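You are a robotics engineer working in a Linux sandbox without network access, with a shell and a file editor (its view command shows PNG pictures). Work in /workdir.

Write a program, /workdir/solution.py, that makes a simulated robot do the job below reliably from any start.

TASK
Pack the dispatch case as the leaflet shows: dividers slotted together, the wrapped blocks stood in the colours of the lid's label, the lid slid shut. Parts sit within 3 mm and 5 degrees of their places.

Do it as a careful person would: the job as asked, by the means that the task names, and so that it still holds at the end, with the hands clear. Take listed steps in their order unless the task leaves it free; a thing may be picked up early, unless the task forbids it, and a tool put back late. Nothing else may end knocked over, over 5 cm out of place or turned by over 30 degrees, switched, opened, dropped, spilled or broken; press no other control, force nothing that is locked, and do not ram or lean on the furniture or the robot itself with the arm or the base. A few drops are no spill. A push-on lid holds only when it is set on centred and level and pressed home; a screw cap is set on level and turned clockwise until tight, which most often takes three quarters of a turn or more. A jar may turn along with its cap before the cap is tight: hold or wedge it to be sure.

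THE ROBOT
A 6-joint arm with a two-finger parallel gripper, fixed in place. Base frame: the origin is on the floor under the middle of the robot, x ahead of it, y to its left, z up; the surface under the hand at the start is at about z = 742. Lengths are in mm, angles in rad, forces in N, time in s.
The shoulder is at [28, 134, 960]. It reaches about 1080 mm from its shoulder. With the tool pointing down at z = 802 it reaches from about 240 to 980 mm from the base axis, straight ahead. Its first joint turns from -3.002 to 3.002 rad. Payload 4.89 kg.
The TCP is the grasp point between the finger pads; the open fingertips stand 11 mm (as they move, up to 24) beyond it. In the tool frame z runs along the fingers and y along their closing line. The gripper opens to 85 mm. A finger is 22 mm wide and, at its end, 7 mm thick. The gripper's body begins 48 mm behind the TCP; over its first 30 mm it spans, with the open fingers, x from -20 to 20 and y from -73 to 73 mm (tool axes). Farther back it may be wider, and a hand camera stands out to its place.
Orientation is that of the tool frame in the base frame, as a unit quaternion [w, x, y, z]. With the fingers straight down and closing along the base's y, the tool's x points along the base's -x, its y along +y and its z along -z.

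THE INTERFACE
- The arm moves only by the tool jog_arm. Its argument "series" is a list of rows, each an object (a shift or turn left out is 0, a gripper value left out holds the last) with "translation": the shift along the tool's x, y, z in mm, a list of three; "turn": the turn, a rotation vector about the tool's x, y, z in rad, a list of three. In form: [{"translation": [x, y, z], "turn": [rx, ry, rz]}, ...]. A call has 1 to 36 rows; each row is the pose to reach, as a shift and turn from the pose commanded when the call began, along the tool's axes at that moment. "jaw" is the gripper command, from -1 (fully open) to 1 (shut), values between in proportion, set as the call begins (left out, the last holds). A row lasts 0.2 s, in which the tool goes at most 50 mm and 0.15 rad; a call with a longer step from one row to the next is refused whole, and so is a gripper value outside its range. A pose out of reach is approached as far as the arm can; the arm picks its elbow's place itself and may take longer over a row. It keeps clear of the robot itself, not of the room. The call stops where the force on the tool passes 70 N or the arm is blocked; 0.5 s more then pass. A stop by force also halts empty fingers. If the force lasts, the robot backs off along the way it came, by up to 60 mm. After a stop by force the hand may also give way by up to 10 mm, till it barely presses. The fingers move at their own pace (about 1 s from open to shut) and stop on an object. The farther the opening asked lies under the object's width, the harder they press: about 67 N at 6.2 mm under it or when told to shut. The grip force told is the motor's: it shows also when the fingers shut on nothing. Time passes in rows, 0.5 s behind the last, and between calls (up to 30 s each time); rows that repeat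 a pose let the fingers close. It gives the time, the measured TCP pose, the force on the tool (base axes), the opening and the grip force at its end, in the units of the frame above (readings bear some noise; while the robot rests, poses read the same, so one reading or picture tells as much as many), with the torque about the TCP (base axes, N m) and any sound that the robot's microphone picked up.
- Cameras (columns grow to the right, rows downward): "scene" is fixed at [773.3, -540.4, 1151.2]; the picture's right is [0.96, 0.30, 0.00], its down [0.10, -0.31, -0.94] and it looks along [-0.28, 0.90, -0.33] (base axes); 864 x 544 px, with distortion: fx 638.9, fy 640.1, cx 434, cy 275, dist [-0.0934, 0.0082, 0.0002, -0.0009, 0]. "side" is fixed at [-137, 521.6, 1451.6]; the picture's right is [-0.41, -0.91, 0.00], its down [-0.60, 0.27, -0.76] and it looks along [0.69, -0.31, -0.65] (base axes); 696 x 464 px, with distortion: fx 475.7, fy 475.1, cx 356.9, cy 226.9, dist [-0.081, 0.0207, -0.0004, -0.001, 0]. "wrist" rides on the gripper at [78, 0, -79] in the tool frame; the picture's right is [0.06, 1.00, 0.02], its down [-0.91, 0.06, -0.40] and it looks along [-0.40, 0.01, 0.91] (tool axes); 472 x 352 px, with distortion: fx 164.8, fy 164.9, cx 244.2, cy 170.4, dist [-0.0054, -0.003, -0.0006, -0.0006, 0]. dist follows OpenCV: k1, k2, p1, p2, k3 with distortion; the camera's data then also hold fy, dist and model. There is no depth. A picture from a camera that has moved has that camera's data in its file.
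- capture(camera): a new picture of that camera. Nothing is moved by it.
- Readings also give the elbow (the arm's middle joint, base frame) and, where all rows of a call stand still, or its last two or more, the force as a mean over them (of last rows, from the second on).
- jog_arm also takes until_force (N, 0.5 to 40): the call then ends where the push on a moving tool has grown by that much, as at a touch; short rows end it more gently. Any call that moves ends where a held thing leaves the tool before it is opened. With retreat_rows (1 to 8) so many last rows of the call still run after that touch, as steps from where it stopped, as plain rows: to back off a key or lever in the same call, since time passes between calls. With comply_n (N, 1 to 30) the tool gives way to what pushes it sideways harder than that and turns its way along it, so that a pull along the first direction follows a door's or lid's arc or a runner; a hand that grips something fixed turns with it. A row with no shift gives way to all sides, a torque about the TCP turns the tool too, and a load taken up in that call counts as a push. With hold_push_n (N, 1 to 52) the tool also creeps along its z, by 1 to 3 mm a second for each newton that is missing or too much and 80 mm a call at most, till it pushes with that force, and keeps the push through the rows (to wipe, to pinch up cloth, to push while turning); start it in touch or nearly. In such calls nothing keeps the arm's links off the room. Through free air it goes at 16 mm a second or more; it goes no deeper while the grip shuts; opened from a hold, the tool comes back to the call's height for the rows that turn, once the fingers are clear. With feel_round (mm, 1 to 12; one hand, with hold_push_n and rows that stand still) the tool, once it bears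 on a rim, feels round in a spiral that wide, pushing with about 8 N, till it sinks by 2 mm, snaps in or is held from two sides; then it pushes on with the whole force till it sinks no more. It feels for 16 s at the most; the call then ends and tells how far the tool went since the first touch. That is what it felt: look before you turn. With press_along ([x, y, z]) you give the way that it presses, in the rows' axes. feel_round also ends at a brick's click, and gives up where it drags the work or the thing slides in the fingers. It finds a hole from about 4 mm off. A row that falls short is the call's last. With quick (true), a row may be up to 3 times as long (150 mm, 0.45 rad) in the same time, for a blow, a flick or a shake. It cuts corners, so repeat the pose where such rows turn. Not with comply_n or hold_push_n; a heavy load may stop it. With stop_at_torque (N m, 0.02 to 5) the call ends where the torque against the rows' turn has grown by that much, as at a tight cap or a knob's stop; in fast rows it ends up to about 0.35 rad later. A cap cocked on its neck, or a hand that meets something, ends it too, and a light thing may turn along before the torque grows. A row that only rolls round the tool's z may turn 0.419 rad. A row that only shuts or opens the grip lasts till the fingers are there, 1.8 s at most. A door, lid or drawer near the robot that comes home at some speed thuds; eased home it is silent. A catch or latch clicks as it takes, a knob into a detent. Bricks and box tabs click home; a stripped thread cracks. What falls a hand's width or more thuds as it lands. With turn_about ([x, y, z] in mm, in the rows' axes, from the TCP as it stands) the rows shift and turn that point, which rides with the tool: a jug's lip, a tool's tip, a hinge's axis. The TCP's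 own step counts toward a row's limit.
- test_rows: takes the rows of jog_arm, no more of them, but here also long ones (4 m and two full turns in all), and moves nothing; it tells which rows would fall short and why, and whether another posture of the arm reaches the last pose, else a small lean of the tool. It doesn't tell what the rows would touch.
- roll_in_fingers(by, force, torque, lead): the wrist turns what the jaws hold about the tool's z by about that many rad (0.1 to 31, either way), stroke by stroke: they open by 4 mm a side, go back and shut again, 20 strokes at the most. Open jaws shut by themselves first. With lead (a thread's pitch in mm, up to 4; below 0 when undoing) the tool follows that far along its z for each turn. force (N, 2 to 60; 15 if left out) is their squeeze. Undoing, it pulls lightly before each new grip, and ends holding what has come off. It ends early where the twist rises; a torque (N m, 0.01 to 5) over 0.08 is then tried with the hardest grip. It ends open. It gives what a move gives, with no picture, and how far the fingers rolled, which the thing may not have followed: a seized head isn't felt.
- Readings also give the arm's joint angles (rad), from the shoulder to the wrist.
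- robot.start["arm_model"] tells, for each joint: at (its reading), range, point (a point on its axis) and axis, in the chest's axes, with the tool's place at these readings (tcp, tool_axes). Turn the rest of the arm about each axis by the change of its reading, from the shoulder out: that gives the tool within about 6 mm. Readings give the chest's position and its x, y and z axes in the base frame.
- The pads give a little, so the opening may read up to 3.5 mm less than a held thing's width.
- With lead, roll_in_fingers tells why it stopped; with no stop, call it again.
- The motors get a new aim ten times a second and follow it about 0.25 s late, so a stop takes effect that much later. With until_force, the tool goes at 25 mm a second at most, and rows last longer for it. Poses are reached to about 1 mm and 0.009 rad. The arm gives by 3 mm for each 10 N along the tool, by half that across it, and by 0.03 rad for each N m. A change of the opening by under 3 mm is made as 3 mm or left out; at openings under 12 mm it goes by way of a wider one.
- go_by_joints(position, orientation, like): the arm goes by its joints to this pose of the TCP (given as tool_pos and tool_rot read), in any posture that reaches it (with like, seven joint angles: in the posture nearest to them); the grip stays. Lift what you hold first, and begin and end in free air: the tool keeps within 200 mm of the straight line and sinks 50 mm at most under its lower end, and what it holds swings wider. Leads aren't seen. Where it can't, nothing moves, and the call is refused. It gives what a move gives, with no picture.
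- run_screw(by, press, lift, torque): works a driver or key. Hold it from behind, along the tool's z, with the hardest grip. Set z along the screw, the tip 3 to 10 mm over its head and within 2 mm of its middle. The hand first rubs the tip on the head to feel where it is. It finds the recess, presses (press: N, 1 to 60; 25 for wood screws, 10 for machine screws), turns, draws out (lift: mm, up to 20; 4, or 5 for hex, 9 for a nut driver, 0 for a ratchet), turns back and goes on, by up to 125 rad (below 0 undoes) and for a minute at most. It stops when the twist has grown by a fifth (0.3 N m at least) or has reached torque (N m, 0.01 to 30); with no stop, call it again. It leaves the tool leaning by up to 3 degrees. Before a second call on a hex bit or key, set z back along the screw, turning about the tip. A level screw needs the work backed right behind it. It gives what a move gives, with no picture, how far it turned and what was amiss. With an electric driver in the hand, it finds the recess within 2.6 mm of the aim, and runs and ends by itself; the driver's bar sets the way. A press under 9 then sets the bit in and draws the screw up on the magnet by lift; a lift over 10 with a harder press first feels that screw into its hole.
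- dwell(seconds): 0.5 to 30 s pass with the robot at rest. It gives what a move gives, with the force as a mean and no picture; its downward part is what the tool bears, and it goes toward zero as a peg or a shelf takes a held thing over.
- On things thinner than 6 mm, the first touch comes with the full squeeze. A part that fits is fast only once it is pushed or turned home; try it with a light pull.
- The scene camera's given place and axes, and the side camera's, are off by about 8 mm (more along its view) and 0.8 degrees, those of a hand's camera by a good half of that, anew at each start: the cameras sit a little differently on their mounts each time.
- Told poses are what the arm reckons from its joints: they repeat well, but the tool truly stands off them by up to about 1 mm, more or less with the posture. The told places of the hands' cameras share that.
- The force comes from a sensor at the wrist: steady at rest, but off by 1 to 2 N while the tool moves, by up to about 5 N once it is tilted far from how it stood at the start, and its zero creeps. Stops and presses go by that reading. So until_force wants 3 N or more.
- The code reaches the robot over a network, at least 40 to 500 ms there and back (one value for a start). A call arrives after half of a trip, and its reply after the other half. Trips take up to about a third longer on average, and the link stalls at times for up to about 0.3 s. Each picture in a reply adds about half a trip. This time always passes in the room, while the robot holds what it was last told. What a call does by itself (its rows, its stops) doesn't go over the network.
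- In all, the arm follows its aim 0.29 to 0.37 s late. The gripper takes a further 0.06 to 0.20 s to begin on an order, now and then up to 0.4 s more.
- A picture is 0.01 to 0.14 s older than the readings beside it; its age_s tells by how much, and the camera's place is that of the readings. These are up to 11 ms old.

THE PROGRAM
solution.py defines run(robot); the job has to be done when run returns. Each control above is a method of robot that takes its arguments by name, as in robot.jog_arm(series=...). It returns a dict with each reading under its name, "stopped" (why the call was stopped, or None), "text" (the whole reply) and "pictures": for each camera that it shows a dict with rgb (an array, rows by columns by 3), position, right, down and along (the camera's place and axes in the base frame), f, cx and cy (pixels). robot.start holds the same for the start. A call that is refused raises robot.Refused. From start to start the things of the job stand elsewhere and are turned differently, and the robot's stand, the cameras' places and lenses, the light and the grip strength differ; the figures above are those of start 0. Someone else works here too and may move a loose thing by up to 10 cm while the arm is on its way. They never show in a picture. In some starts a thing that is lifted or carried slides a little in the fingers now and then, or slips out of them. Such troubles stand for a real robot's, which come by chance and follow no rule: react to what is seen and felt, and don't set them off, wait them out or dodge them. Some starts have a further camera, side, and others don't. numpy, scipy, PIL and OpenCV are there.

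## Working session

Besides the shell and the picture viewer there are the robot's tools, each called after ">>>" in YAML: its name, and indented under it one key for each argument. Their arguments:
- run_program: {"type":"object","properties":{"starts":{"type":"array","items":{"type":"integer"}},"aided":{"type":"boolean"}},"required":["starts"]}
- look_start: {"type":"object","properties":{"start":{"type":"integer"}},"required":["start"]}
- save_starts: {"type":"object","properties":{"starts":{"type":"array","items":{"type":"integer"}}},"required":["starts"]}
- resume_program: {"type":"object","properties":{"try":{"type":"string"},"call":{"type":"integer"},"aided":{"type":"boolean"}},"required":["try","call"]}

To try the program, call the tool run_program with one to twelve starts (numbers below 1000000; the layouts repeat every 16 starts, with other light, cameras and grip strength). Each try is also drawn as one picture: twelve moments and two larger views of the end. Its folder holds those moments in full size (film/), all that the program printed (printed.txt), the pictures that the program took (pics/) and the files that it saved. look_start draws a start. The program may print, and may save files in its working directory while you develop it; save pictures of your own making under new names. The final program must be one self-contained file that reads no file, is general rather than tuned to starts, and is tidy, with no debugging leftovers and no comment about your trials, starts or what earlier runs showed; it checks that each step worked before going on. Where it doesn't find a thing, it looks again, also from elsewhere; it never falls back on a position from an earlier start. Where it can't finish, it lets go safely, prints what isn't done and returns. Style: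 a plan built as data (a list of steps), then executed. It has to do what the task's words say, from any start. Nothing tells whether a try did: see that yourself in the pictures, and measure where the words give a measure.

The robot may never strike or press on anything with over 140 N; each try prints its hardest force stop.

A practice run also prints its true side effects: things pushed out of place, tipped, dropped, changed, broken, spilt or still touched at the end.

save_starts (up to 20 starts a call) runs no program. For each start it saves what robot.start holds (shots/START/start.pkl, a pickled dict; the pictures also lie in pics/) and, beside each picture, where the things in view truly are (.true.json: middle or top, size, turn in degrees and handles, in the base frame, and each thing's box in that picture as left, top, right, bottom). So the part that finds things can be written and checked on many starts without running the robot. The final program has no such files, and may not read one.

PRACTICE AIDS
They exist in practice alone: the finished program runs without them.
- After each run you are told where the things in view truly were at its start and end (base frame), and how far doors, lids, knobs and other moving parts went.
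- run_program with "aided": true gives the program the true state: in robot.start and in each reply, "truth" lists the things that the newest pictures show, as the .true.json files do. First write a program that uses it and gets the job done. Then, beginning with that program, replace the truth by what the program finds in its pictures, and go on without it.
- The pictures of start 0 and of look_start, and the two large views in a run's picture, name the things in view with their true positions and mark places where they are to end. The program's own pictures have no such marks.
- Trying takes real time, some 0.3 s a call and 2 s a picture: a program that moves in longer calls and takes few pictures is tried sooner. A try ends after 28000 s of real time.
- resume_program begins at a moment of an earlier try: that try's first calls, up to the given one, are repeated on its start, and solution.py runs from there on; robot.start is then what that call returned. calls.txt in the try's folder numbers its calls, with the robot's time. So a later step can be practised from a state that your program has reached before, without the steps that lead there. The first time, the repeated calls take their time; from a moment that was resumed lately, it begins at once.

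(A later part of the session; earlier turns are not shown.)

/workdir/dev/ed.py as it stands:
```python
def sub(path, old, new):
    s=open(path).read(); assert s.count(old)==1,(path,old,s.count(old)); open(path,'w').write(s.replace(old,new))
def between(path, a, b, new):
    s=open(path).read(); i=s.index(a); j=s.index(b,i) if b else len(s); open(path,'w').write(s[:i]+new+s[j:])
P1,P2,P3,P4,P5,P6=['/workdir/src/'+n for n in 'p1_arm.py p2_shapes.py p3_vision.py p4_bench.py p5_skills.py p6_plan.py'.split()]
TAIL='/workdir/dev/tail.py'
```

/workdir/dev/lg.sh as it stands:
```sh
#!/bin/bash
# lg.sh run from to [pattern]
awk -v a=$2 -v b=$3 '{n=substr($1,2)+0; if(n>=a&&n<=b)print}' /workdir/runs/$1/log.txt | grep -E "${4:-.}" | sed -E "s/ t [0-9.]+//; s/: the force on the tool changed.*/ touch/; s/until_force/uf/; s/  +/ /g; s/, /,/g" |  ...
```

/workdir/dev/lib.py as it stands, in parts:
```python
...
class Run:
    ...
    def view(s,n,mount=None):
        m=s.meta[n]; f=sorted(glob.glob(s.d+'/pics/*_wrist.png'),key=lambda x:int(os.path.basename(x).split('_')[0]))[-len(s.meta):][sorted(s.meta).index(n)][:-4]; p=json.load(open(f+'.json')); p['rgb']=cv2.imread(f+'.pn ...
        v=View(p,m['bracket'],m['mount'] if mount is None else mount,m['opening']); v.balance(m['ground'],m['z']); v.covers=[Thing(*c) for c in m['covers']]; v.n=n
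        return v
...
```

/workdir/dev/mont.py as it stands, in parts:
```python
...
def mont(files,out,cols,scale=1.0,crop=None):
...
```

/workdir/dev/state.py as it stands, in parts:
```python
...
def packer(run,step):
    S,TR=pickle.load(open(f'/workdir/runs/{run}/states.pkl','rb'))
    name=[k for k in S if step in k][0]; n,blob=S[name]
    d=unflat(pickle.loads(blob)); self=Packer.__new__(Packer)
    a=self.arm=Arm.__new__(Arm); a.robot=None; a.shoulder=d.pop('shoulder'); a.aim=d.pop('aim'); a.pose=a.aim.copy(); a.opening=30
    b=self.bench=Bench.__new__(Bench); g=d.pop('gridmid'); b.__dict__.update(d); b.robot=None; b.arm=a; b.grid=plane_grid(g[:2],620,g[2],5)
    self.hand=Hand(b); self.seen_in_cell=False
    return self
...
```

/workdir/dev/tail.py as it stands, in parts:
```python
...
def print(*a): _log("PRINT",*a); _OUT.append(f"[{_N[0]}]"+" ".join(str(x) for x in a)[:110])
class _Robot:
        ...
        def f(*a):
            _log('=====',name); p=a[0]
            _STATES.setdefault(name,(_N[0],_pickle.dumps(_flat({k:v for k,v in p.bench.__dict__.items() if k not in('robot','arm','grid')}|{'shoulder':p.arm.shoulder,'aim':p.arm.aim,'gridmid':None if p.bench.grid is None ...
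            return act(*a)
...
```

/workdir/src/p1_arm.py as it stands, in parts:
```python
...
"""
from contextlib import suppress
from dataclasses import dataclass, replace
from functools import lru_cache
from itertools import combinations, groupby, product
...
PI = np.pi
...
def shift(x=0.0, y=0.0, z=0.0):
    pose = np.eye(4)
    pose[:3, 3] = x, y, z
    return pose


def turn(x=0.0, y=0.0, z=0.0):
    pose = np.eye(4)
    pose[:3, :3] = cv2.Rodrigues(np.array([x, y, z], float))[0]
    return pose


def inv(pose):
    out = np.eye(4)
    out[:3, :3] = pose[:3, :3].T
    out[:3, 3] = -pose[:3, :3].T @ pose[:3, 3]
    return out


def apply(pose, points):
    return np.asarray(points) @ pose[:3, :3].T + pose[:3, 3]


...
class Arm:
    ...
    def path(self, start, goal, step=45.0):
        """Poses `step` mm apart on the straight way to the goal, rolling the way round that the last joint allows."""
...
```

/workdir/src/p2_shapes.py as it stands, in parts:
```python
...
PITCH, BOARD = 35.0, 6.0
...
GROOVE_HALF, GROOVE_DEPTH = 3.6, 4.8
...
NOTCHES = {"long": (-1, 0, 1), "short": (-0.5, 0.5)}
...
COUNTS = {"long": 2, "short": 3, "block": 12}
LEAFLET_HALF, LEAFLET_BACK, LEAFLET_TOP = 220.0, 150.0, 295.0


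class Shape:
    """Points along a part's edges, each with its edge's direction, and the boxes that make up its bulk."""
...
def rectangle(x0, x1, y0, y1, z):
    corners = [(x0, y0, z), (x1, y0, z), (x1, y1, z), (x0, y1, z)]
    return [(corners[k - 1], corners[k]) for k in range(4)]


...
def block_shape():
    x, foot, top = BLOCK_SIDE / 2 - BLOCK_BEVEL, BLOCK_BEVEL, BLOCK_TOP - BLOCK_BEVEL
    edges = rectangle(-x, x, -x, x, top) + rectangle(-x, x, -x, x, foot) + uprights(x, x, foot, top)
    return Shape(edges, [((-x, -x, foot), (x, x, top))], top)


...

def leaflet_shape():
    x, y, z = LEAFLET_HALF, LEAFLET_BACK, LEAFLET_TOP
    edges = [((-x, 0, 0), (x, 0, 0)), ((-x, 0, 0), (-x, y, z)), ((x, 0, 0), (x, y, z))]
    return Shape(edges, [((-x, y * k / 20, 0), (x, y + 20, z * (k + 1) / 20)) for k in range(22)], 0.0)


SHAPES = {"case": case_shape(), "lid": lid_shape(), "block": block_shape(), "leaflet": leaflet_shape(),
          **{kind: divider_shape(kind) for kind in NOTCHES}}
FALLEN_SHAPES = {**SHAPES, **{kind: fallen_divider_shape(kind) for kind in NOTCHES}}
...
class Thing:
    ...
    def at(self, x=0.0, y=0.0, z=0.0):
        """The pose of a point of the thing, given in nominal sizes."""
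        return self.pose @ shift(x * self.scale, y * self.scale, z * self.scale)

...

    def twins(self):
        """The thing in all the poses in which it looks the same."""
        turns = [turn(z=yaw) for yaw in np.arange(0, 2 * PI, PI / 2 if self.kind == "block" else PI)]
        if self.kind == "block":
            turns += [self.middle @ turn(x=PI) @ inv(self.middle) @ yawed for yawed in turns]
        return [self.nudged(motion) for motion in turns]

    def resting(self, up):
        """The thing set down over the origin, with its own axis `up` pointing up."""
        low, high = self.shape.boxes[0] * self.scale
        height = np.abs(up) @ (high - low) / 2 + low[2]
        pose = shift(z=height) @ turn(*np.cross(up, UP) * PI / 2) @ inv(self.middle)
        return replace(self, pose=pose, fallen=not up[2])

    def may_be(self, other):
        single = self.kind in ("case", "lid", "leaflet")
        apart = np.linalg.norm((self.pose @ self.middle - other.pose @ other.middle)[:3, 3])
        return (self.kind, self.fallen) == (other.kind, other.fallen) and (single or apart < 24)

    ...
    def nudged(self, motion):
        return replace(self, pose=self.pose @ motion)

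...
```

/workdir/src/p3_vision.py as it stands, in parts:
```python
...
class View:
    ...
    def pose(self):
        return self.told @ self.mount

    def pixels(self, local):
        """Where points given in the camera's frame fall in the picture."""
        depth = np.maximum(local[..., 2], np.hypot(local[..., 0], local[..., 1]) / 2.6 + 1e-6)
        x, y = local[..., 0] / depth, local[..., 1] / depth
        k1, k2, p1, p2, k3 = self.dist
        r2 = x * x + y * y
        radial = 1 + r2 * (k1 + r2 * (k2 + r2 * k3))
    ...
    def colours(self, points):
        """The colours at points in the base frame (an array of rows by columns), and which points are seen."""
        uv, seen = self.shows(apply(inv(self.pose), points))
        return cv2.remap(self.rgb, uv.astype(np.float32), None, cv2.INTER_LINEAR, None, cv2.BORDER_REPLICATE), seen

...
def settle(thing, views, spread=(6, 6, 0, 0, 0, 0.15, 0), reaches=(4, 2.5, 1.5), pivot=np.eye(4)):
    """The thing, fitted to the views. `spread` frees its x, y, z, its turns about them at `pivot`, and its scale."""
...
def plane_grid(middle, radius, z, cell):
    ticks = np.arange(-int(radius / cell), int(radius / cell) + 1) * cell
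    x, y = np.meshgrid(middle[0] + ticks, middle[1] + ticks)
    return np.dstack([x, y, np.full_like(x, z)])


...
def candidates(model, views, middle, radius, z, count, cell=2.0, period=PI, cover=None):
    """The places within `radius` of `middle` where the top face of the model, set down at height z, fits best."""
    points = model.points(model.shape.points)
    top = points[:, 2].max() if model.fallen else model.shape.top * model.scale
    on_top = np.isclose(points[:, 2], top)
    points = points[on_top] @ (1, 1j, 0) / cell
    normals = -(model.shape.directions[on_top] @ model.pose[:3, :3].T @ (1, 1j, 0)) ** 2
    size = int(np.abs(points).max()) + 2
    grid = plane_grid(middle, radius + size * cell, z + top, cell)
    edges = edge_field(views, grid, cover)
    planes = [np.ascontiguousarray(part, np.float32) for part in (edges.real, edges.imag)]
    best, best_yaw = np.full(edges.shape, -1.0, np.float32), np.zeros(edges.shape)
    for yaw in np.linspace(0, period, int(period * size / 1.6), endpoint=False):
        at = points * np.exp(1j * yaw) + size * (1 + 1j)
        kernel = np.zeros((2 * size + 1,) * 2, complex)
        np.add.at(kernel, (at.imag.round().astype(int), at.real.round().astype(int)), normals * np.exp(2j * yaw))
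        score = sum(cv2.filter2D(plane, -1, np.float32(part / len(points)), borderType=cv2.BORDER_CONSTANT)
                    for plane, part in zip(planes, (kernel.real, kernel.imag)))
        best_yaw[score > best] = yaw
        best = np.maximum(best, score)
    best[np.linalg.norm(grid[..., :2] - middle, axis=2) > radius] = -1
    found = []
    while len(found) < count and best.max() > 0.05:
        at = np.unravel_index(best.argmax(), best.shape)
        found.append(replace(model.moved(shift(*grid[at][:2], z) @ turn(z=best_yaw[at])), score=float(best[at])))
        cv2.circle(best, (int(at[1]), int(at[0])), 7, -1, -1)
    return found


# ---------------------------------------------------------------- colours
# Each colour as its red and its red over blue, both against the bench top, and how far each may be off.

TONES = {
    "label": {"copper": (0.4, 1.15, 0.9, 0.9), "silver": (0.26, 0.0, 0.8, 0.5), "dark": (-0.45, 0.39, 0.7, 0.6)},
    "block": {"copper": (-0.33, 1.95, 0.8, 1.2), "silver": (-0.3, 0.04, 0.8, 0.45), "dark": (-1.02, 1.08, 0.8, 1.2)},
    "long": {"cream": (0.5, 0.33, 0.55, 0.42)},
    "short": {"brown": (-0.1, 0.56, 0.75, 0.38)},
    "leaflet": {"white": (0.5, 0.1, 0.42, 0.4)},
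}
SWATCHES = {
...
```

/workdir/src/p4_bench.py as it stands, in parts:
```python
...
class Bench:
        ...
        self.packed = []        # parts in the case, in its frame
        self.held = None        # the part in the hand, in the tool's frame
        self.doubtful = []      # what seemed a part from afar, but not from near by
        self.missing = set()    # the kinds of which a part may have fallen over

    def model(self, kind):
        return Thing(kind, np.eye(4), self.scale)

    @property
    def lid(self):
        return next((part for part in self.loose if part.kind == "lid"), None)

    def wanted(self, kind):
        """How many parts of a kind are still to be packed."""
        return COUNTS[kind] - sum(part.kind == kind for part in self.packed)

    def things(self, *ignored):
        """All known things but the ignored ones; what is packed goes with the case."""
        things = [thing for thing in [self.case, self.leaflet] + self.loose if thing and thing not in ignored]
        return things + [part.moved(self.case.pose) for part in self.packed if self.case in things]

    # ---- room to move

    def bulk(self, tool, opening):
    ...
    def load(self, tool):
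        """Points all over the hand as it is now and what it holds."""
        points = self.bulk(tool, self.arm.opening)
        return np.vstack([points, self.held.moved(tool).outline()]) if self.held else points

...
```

View /workdir/dev/a.png

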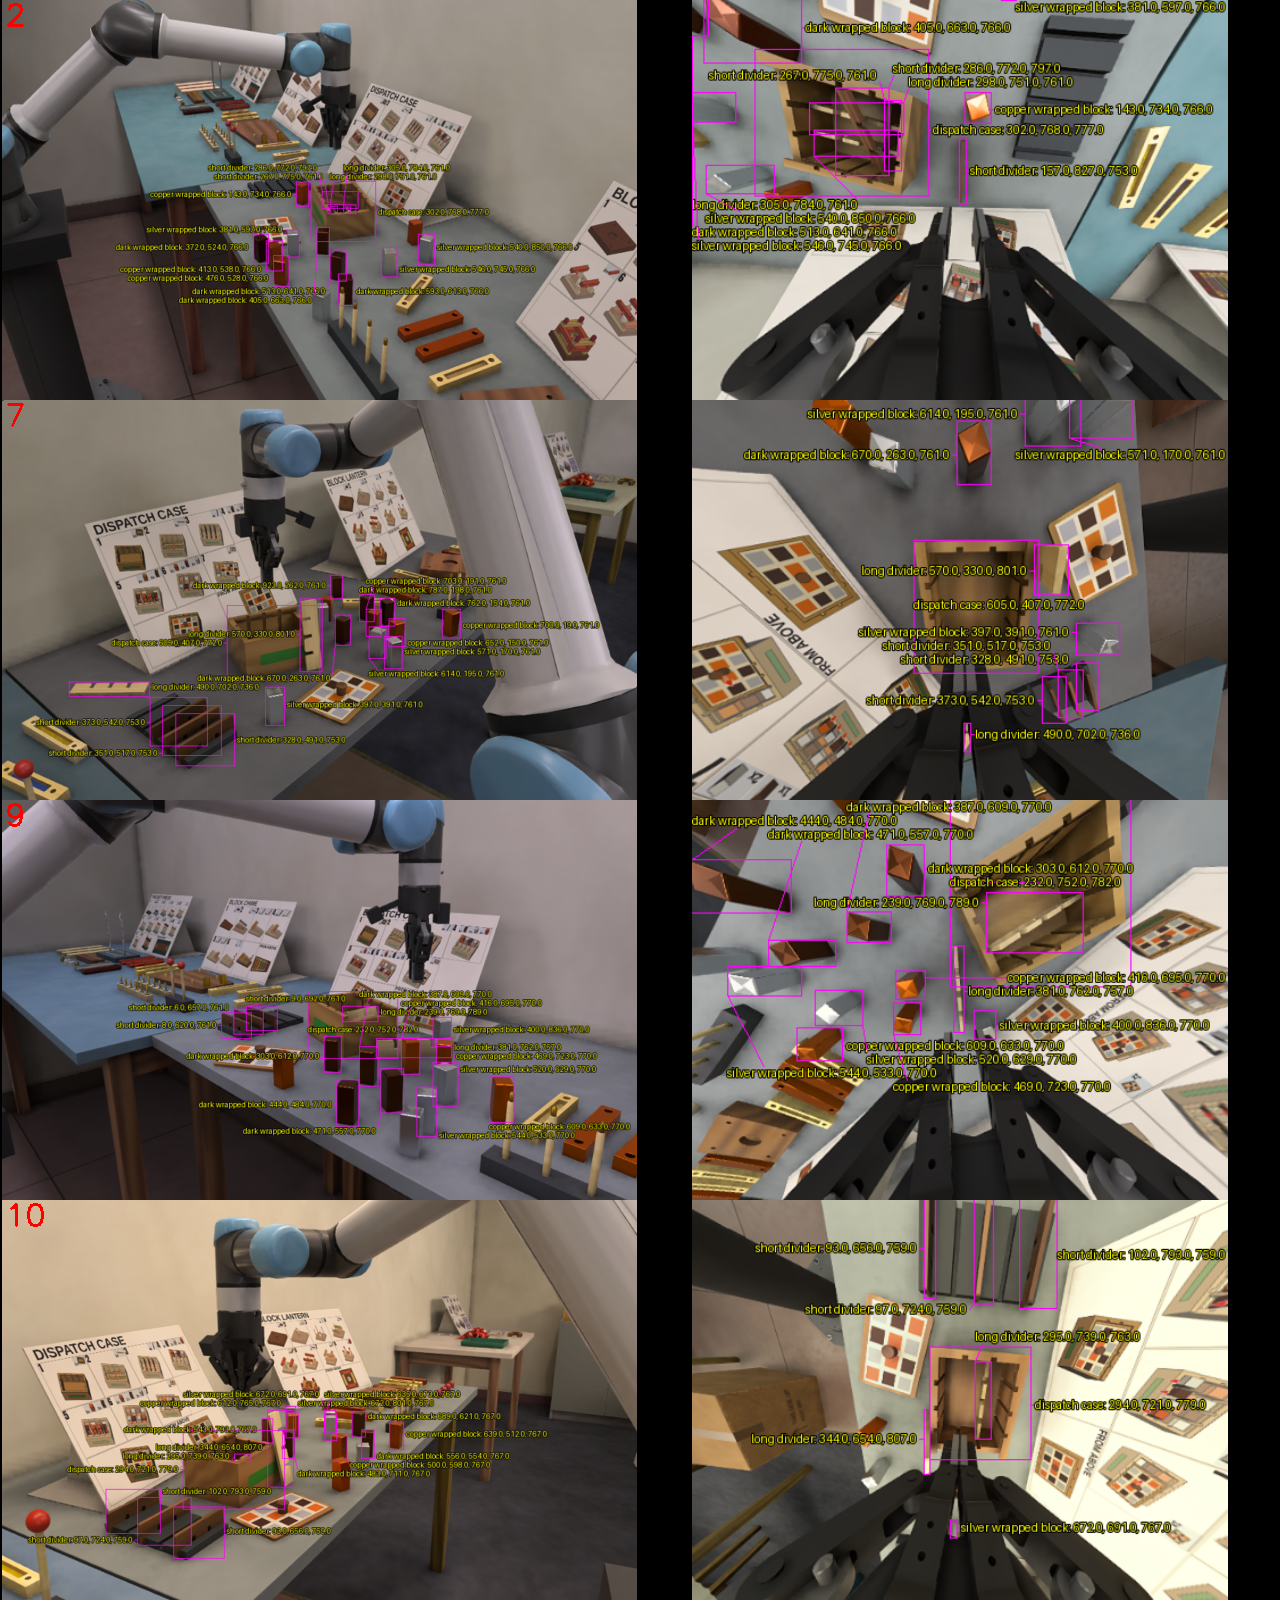

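```bash
cd /workdir && dev/lg.sh 028_start10 106 245 'TRUTH (long|disp)|fit (insp|check_held|find_fallen|divider)|PRINT|SLID' 150 | head -50; dev/lg.sh 028_start7 137 139 '' 260; dev/lg.sh 028_start0 45 230 'TRUTH long|fit find_fallen|PRINT' 130|head -40; dev/lg.sh 028_start2 321 326 'TRUTH short|SLID' 130
```

```text
[106] TRUTH long divider [95.0,690.0,779.0] 176.0 [763.0,795.0]
[106] PRINT INJECT 9 15
[107] TRUTH long divider [212.0,695.0,886.0] 177.0 [870.0,903.0]
[108] TRUTH long divider [291.0,712.0,775.0] -2.0 [746.0,804.0]
[109] PRINT slot in long divider 2: the arm was stopped on its way
[136] fit find_fallen long [209.32 537.69 742.3 ] -30.6 d [0. 0. 0.] [0. 0. 0.] sc 0.0
[136] fit find_fallen long [209.31 537.66 741.36] 163.2 d [0. 0. 0.] [0. 0. 0.] sc 0.0
[144] fit find_fallen long [-82.79 831.26 752.69] 84.3 d [ 2.64 -0.05 -0.64] [173. 2. 12.] sc 0.51
[144] fit find_fallen long [-85.95 831.46 741.36] -94.5 d [2.73 0. 2.65] [ 0. -3. -0.] sc 0.35
[153] fit find_fallen long [214. 646.1 736.48] 2.2 d [ 6.29 -4.89 -2.58] [-103. 10. 51.] sc 0.27
[153] fit find_fallen long [213.02 645.17 741.36] -14.1 d [ 5.72 0. -1.18] [ 0. 33. 0.] sc 0.29
[155] fit divider_is_seated long [291.15 698.2 746.28] -2.9 d [ 0. -2.02 0. ] [0. 0. 0.] sc 0.42
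[158] PRINT long proud 3.4
[161] PRINT long proud 2.7
[161] PRINT slot in long divider 2: no such part is to be seen
[188] fit find_fallen long [293.93 728.92 774.43] 86.4 d [0.05 0.02 0.3 ] [-35. -2. 1.] sc 0.89
[188] fit find_fallen long [294.15 729.22 741.36] -2.4 d [0. 0. 0.] [0. 0. 0.] sc 0.0
[190] fit divider_is_seated long [292.12 699.62 746.28] -2.9 d [ 0. -1.87 0. ] [0. 0. 0.] sc 0.46
[192] TRUTH dispatch case [293.0,719.0,779.0] -3.0 [739.0,819.0]
[193] PRINT long proud 2.7
[195] TRUTH long divider [295.0,737.0,763.0] -3.0 [746.0,779.0]
[195] TRUTH long divider [293.0,714.0,774.0] -2.0 [746.0,803.0]
[196] PRINT long proud 2.3
[200] fit inspect long cream [294.76 730.31 774.43] 86.3 d [ 0.72 -0.28 -1.42] [-0. -1. -0.] sc 0.84
[204] TRUTH long divider [293.0,714.0,795.0] -3.0 [766.0,824.0]
[205] TRUTH long divider [345.0,652.0,870.0] 78.0 [800.0,940.0]
[205] SLID long [-0.8 0.4 2.6] 91
[206] fit check_held long cream [328.77 653.25 869.97] 177.0 d [-1.02 -2.6 -0.45] [-1. -1. 32.] sc 0.76
[207] TRUTH long divider [345.0,649.0,869.0] 82.0 [799.0,939.0]
[208] TRUTH long divider [344.0,649.0,808.0] 82.0 [739.0,878.0]
[209] TRUTH long divider [344.0,651.0,808.0] 86.0 [739.0,877.0]
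[214] fit inspect long cream [332. 648.81 807.94] 172.6 d [-0.18 1.5 3.64] [-63. -8. -0.] sc 0.4
[216] PRINT slot in long divider 2: the fingers met something on the way down
[237] fit divider_is_seated long [292.94 702.05 746.28] -3.3 d [ 0. -0.12 0. ] [0. 0. 0.] sc 0.01
[241] fit inspect long cream [332.79 648.14 807.94] 174.8 d [-0.29 2.37 5.75] [-53. -6. -0.] sc 0.35
[243] PRINT slot in long divider 2: the fingers met something on the way down
[137] TRUTH long divider [569.0,326.0,821.0] -160.0 [752.0,890.0]
[137] INHAND [ 0.57 -0.4 0.57] 90
[137] lift 1197 3 [583.9,312.5,896.6] F [-0.3,0.7,-2.3] T [0.18,0.11,0.08] op 5.6 89.2 
[138] TRUTH long divider [490.0,702.0,736.0] 91.0 [733.0,740.0]
[138] SLID long [ 59.5 -16.8 60.8] 87
[138] travel 819 34 [474.2,625.1,838.0] F [-1.2,0.4,-1.5] T [0.14,-0.08,-0.03] op 0.0 66.4 stopped in row 33: the held thing left the tool; the commanded pose is now the measured one ['heard: thud']
[138] PRINT slot in long divider 1: the arm was stopped on its way
[139] SLID long [108.1 -17. 109.8] 90
[139] rise 804 3 [474.1,625.3,907.1] F [-1.4,0.5,-2.2] T [0.22,-0.09,-0.06] op 0.0 66.6 
[45] TRUTH long divider [388.0,545.0,782.0] -42.0 [766.0,798.0]
[45] PRINT INJECT 4 15
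[46] TRUTH long divider [387.0,545.0,868.0] -43.0 [852.0,884.0]
[47] TRUTH long divider [434.0,598.0,745.0] -49.0 [742.0,748.0]
[48] PRINT slot in long divider 1: the arm was stopped on its way
[75] fit find_fallen long [464.4 408.19 747.69] 129.8 d [0. 0. 0.] [0. 0. 0.] sc 0.0
[75] fit find_fallen long [464.46 408.26 744.58] -43.9 d [0. 0. 0.] [ 0. 0. -0.] sc 0.0
[83] fit find_fallen long [323.45 678.67 758.26] 35.0 d [-0.45 0.24 -0.67] [163. 15. 15.] sc 0.5
[83] fit find_fallen long [322.35 678.84 744.58] -145.7 d [0.59 0. 0.2 ] [ 0. -9. -0.] sc 0.32
[92] fit find_fallen long [394.2 334.97 746.3 ] -44.2 d [0. 0. 0.] [0. 0. 0.] sc 0.0
[92] fit find_fallen long [394.19 334.96 744.58] 136.2 d [0. 0. 0.] [-0. 0. 0.] sc 0.0
[102] TRUTH long divider [365.0,520.0,782.0] -42.0 [766.0,798.0]
[103] TRUTH long divider [582.0,435.0,860.0] -37.0 [844.0,877.0]
[105] TRUTH long divider [582.0,435.0,852.0] -37.0 [835.0,868.0]
[108] TRUTH long divider [582.0,435.0,834.0] -37.0 [817.0,850.0]
[109] TRUTH long divider [582.0,435.0,822.0] -37.0 [805.0,838.0]
[110] TRUTH long divider [582.0,435.0,775.0] -37.0 [758.0,791.0]
[111] TRUTH long divider [582.0,435.0,766.0] -37.0 [750.0,782.0]
[117] PRINT long proud 0.4
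[117] PRINT slot in long divider 2: no such part is to be seen
[144] fit find_fallen long [464.36 408.22 747.56] 129.7 d [0. 0. 0.] [0. 0. 0.] sc 0.0
[144] fit find_fallen long [464.43 408.29 744.58] -44.0 d [0. 0. 0.] [ 0. -0. -0.] sc 0.0
[152] fit find_fallen long [312.22 670.87 758.31] 33.8 d [ 1.57 1.59 -2.32] [154. 27. 29.] sc 0.5
[152] fit find_fallen long [312.12 672.04 744.58] -145.2 d [ 1.49 0. -0.98] [ 0. -1. -0.] sc 0.36
[161] fit find_fallen long [394.18 334.93 746.01] -43.8 d [0. 0. 0.] [0. 0. 0.] sc 0.0
[161] fit find_fallen long [394.17 334.91 744.58] 136.2 d [0. 0. 0.] [0. 0. 0.] sc 0.0
[163] PRINT slot in long divider 2: no such part is to be seen
[190] fit find_fallen long [422.18 586.49 744.68] -54.6 d [-0.06 -1.15 0.01] [-45. -3. -7.] sc 0.89
[190] fit find_fallen long [422.18 586.5 744.58] 131.5 d [-0.1 0. -0.01] [-0. -0. -0.] sc 0.89
[200] TRUTH long divider [434.0,598.0,764.0] -49.0 [760.0,767.0]
[201] TRUTH long divider [578.0,338.0,874.0] -127.0 [806.0,942.0]
[204] TRUTH long divider [577.0,337.0,811.0] -127.0 [742.0,879.0]
[214] TRUTH long divider [577.0,337.0,831.0] -128.0 [762.0,899.0]
[215] TRUTH long divider [487.0,687.0,820.0] 45.0 [804.0,836.0]
[218] TRUTH long divider [487.0,687.0,758.0] 45.0 [742.0,774.0]
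[228] TRUTH long divider [487.0,687.0,778.0] 45.0 [762.0,794.0]
[228] PRINT INJECT 11 20
[229] TRUTH long divider [504.0,525.0,889.0] 4.0 [872.0,905.0]
[230] TRUTH long divider [409.0,558.0,772.0] 134.0 [754.0,789.0]
[321] TRUTH short divider [18.0,684.0,777.0] -3.0 [760.0,793.0]
[322] TRUTH short divider [218.0,738.0,884.0] 53.0 [867.0,901.0]
[323] TRUTH short divider [278.0,763.0,801.0] 92.0 [776.0,826.0]
```

```bash
cd /workdir/dev && cat > t22.py <<'E'
from state import *
R=Run('028_start5'); ns=[n for n in sorted(R.meta) if 305<n<340]; print(ns,[R.meta[n]['by'] for n in ns])
ims=[]
for name,nn,mid,yaw in (('028_start5',ns[:2],(133,699),-3),('027_start70',(135,139),(-1,578),1),('027_start70',(137,141),(-1,578),1)):
    R=Run(name); b=packer(name,'short divider 1').bench; print(b.scale,b.z)
    for n in nn:
        v=R.view(n); g=apply(shift(*mid,b.z)@turn(z=np.radians(yaw)),plane_grid((0,0),110,13,0.5)*b.scale)
        im=v.colours(g)[0][::-1,:,::-1]; im=np.clip(im*1.6,0,255).astype('u1').copy()
        for t in range(-100,101,10): cv2.circle(im,(220+2*t,220),1,(0,0,255),-1); cv2.circle(im,(220,220+2*t),1,(0,0,255),-1)
        ims.append(im)
mont(ims,'a.png',3)
E
python3 t22.py
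```

```text
[307, 309, 314, 316, 318, 320, 322, 324, 326, 328, 330, 332, 334, 336] ['inspect', 'inspect', 'look_from', 'look_from', 'look_from', 'look_from', 'look_from', 'look_from', 'look_from', 'look_from', 'look_from', 'point_at', 'inspect', 'inspect']
0.971766111182837 743.378634405536
0.9724550929507608 746.7226201878037
0.9724550929507608 746.7226201878037
```

View /workdir/dev/a.png

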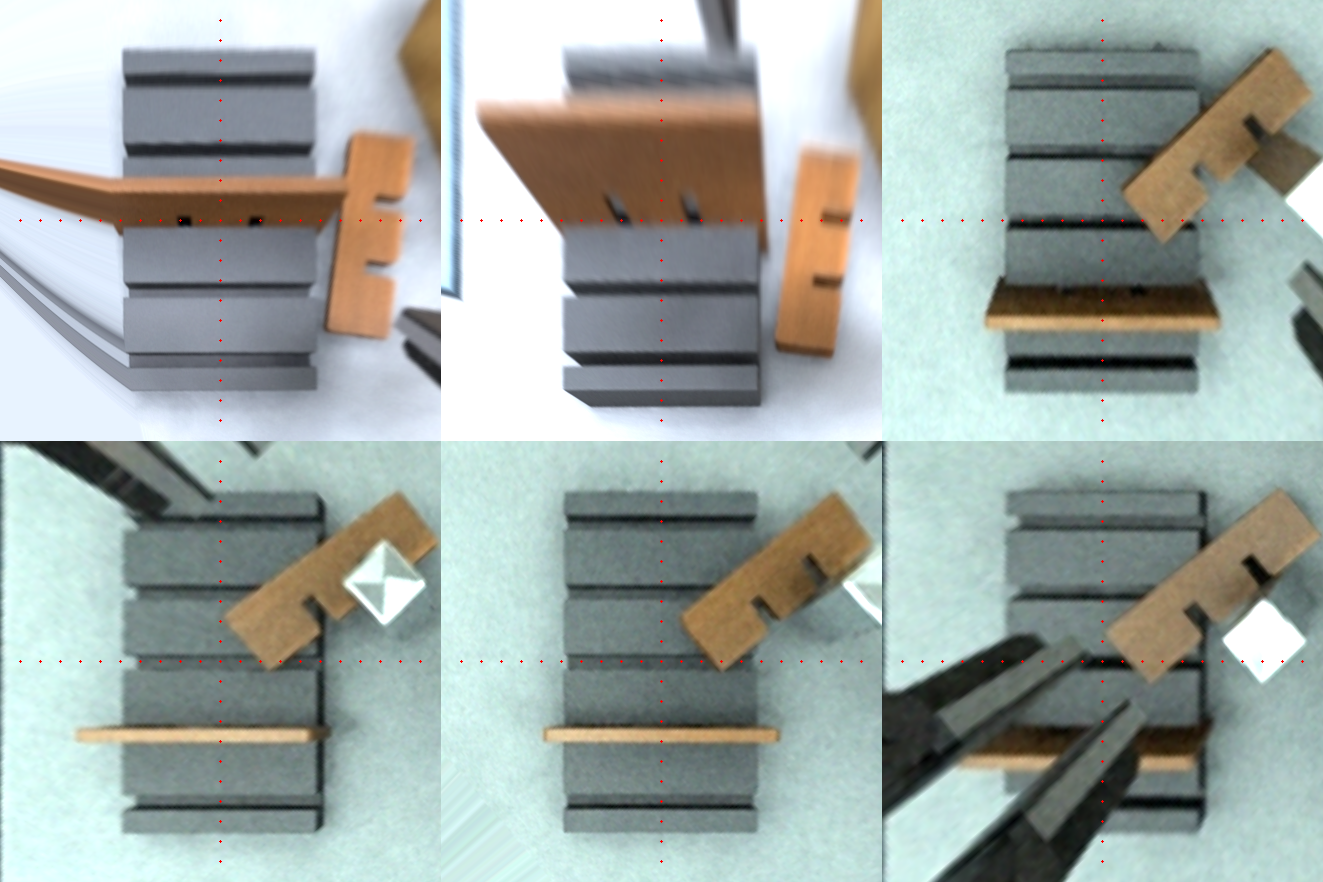

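```bash
cd /workdir/dev && python3 - <<'E'
from ed import *
sub(P1,"from contextlib import suppress\n","from contextlib import suppress\nfrom copy import copy\n")
# ---- shapes
sub(P2,"LEAFLET_HALF, LEAFLET_BACK, LEAFLET_TOP = 220.0, 150.0, 295.0\n","RACK_X, RACK_Y, RACK_TOP = 48.0, 85.0, 13.5\nLEAFLET_HALF, LEAFLET_BACK, LEAFLET_TOP = 220.0, 150.0, 295.0\n")
sub(P2,"def leaflet_shape():",'''def rack_shape():
    x, y, z = RACK_X, RACK_Y, RACK_TOP
    sides = [-y] + [slot * PITCH + side * GROOVE_HALF for slot in range(-2, 3) for side in (-1, 1)] + [y]
    edges = [edge for a, b in zip(sides[::2], sides[1::2]) for edge in rectangle(-x, x, a, b, z)]
    return Shape(edges, [((-x, -y, 0), (x, y, z))], z)


def leaflet_shape():''')
sub(P2,'''"block": block_shape(), "leaflet": leaflet_shape(),
          **{''','''"block": block_shape(), "rack": rack_shape(),
          "leaflet": leaflet_shape(), **{''')
sub(P2,'''    @property
    def xy(self):
        return self.pose[:2, 3]
''','''    @property
    def centre(self):
        return (self.pose @ self.middle)[:3, 3]

    @property
    def xy(self):
        return self.pose[:2, 3]
''')
between(P2,"    def twins(self):","    def resting(",'''    def flipped(self):
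        return self.nudged(self.middle @ turn(x=PI) @ inv(self.middle))

    def twins(self):
        """The thing in all the poses in which it looks the same."""
        ends, period = ([self, self.flipped()], PI / 2) if self.kind == "block" else ([self], PI)
        return [end.nudged(turn(z=yaw)) for end in ends for yaw in np.arange(0, 2 * PI, period)]

''')
sub(P2,"        apart = np.linalg.norm((self.pose @ self.middle - other.pose @ other.middle)[:3, 3])\n","        apart = np.linalg.norm(self.centre - other.centre)\n")
# ---- vision
sub(P3,'''        return self.told @ self.mount

''','''        return self.told @ self.mount

    def moved(self, motion):
        view = copy(self)
        view.told = motion @ self.told
        return view

''')
sub(P3,'''        cv2.circle(best, (int(at[1]), int(at[0])), 7, -1, -1)
    return found
''','''        cv2.circle(best, (int(at[1]), int(at[0])), 7, -1, -1)
    return found


def slanted_candidates(model, views, site, slants):
    """Like `candidates`, but in planes that rise at each of the slants towards all sides of the pose `site`."""
    found = []
    for slant, yaw in product(slants, np.arange(8) * PI / 4):
        plane, span = site @ turn(z=yaw) @ turn(y=slant), 45 * np.cos(slant) + 110 * np.sin(slant)
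        from_plane = [view.moved(inv(plane)) for view in views]
        for depth in np.arange(-span, span, 9):
            found += [guess.moved(plane) for guess in candidates(model, from_plane, (0, 0), 120, depth, 2, 3)]
    return found
''')
E
cat > t23.py <<'E'
from state import *
# rack detection on first sweeps
for d in sorted(glob.glob('/workdir/runs/02[4578]_*')):
    name=os.path.basename(d); R=Run(name)
    try: b=packer(name,'long divider 1').bench
    except Exception as e: print(name,e); continue
    S,_=pickle.load(open(d+'/states.pkl','rb')); n1=S['slot in long divider 1'][0]
    ns=[n for n in sorted(R.meta) if n<n1 and R.meta[n]['by']=='look_from'][-9:]
    V=[R.view(n,b.mount) for n in ns]
    for v in V: v.covers=[b.case]
    D=[p for p in b.loose if p.kind in NOTCHES]; mid=np.median([p.xy for p in D],axis=0)
    G=candidates(b.model('rack'),V,mid,110,b.z,4)
    F=sorted([settle(g,V) for g in G],key=lambda t:-t.score); f=settle(F[0],V,(3,3,3,0,0,.05,.05))
    far=[settle(g,V).score for g in candidates(b.model('rack'),V,b.case.xy,500,b.z,20,3) if np.linalg.norm(g.xy-F[0].xy)>150]
    print(name,np.array([g.score for g in G]),np.array([t.score for t in F]),'slots',np.array([apply(inv(F[0].pose),p.pose[:3,3])[1]/b.scale for p in D]).round(0),'dz',round(f.pose[2,3]-b.z,1),'ds',round(f.scale-b.scale,3),'far',round(max(far,default=0),2))
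E
python3 t23.py
```

```text
024_start12 [0.46 0.37 0.37 0.36] [0.62 0.49 0.48 0.48] slots [-35. -70.  35.  -0.  70.] dz -0.6 ds 0.005 far 0.43
024_start22 [0.43 0.35 0.35 0.35] [0.5  0.39 0.38 0.38] slots [ 70. -70. -35.  35.  75.] dz -0.6 ds 0.001 far 0.27
024_start35 [0.5  0.39 0.37 0.35] [0.57 0.47 0.46 0.41] slots [-70.  69.  34.  -0. -35. -10. -36. -60. -84. -87.] dz -0.8 ds 0.005 far 0.44
024_start8 [0.44 0.36 0.35 0.34] [0.58 0.46 0.45 0.44] slots [-35.  35. -70.  -0.  69. -71.] dz -0.7 ds 0.005 far 0.24
025_start0 [0.44 0.37 0.35 0.33] [0.62 0.53 0.49 0.46] slots [-70.  35. -34.   0.  96.] dz -0.1 ds 0.003 far 0.33
025_start1 [0.46 0.34 0.33 0.33] [0.59 0.49 0.47 0.41] slots [-35.   0. -70.  70.  35.] dz -1.7 ds 0.008 far 0.39
025_start13 [0.46 0.37 0.34 0.33] [0.58 0.47 0.46 0.44] slots [ 70. -70.   0. -35.  35.] dz -0.8 ds -0.0 far 0.37
025_start14 [0.39 0.32 0.32 0.31] [0.54 0.45 0.43 0.42] slots [ 70. -70.  -0.  35. -35.] dz -0.5 ds 0.005 far 0.31
025_start4 [0.46 0.35 0.35 0.33] [0.56 0.44 0.43 0.41] slots [ -0.  70. -35.  35. -70.] dz -0.8 ds 0.006 far 0.27
025_start7 [0.4  0.33 0.32 0.32] [0.47 0.42 0.39 0.39] slots [ 35.  70.  -0. -35. -69.] dz -1.6 ds 0.009 far 0.32
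027_start18 [0.44 0.35 0.34 0.34] [0.57 0.48 0.45 0.42] slots [ 70. -35.  35. -70.  -0.] dz -1.1 ds 0.004 far 0.37
027_start19 [0.48 0.37 0.35 0.34] [0.54 0.44 0.43 0.39] slots [ 34. -70.  70.  -0. -35.] dz -1.4 ds 0.004 far 0.33
027_start21 [0.47 0.4  0.35 0.34] [0.57 0.5  0.46 0.46] slots [-70. -35.  35.  -0.  91.] dz -0.9 ds 0.001 far 0.41
027_start26 [0.45 0.37 0.35 0.33] [0.52 0.43 0.42 0.4 ] slots [  0.  70.  35. -71. -35.] dz -0.7 ds 0.006 far 0.37
027_start27 [0.42 0.35 0.35 0.34] [0.56 0.48 0.46 0.44] slots [ 35. -35.   0. -70.] dz -0.5 ds 0.003 far 0.47
027_start31 [0.49 0.4  0.36 0.35] [0.64 0.52 0.51 0.47] slots [-35.  -0. -70.  35.  70.] dz -0.3 ds 0.002 far 0.4
027_start41 [0.46 0.35 0.34 0.33] [0.51 0.39 0.39 0.38] slots [-35. -70.  35.   0.  70. -98.] dz -1.1 ds 0.007 far 0.42
027_start70 [0.42 0.35 0.34 0.34] [0.53 0.42 0.42 0.41] slots [-35. -70.  70.   0.  35.] dz -0.9 ds 0.001 far 0.4
028_start0 [0.43 0.37 0.35 0.33] [0.62 0.52 0.49 0.46] slots [-70.  35.   0. -34.  96.] dz 0.1 ds 0.002 far 0.34
028_start1 [0.45 0.35 0.33 0.33] [0.58 0.48 0.46 0.4 ] slots [-35.  -0.  70. -70.  35.] dz -1.8 ds 0.009 far 0.39
028_start10 [0.46 0.36 0.35 0.33] [0.59 0.49 0.48 0.45] slots [ -0.  70. -35.  35. -70.] dz -0.2 ds 0.004 far 0.43
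028_start2 [0.45 0.36 0.34 0.32] [0.58 0.49 0.47 0.45] slots [ 70. -35.  35.   0. -70.] dz -1.0 ds 0.002 far 0.4
028_start3 [0.48 0.37 0.35 0.35] [0.58 0.48 0.45 0.45] slots [ 70. -70.  -0.  34. -35. -36. -39. -11. -86.] dz -1.4 ds 0.006 far 0.4
028_start5 [0.46 0.4  0.33 0.33] [0.55 0.46 0.43 0.43] slots [ 35. -70. -35.  -0.  92.] dz -0.9 ds 0.007 far 0.43
028_start7 [0.39 0.33 0.32 0.32] [0.48 0.41 0.39 0.39] slots [ 35.  70.  -0. -35. -70.] dz -1.8 ds 0.01 far 0.33
028_start9 [0.51 0.39 0.38 0.35] [0.64 0.54 0.49 0.46] slots [-70. -35.  35.  -0.  70.] dz -0.8 ds 0.008 far 0.38
```

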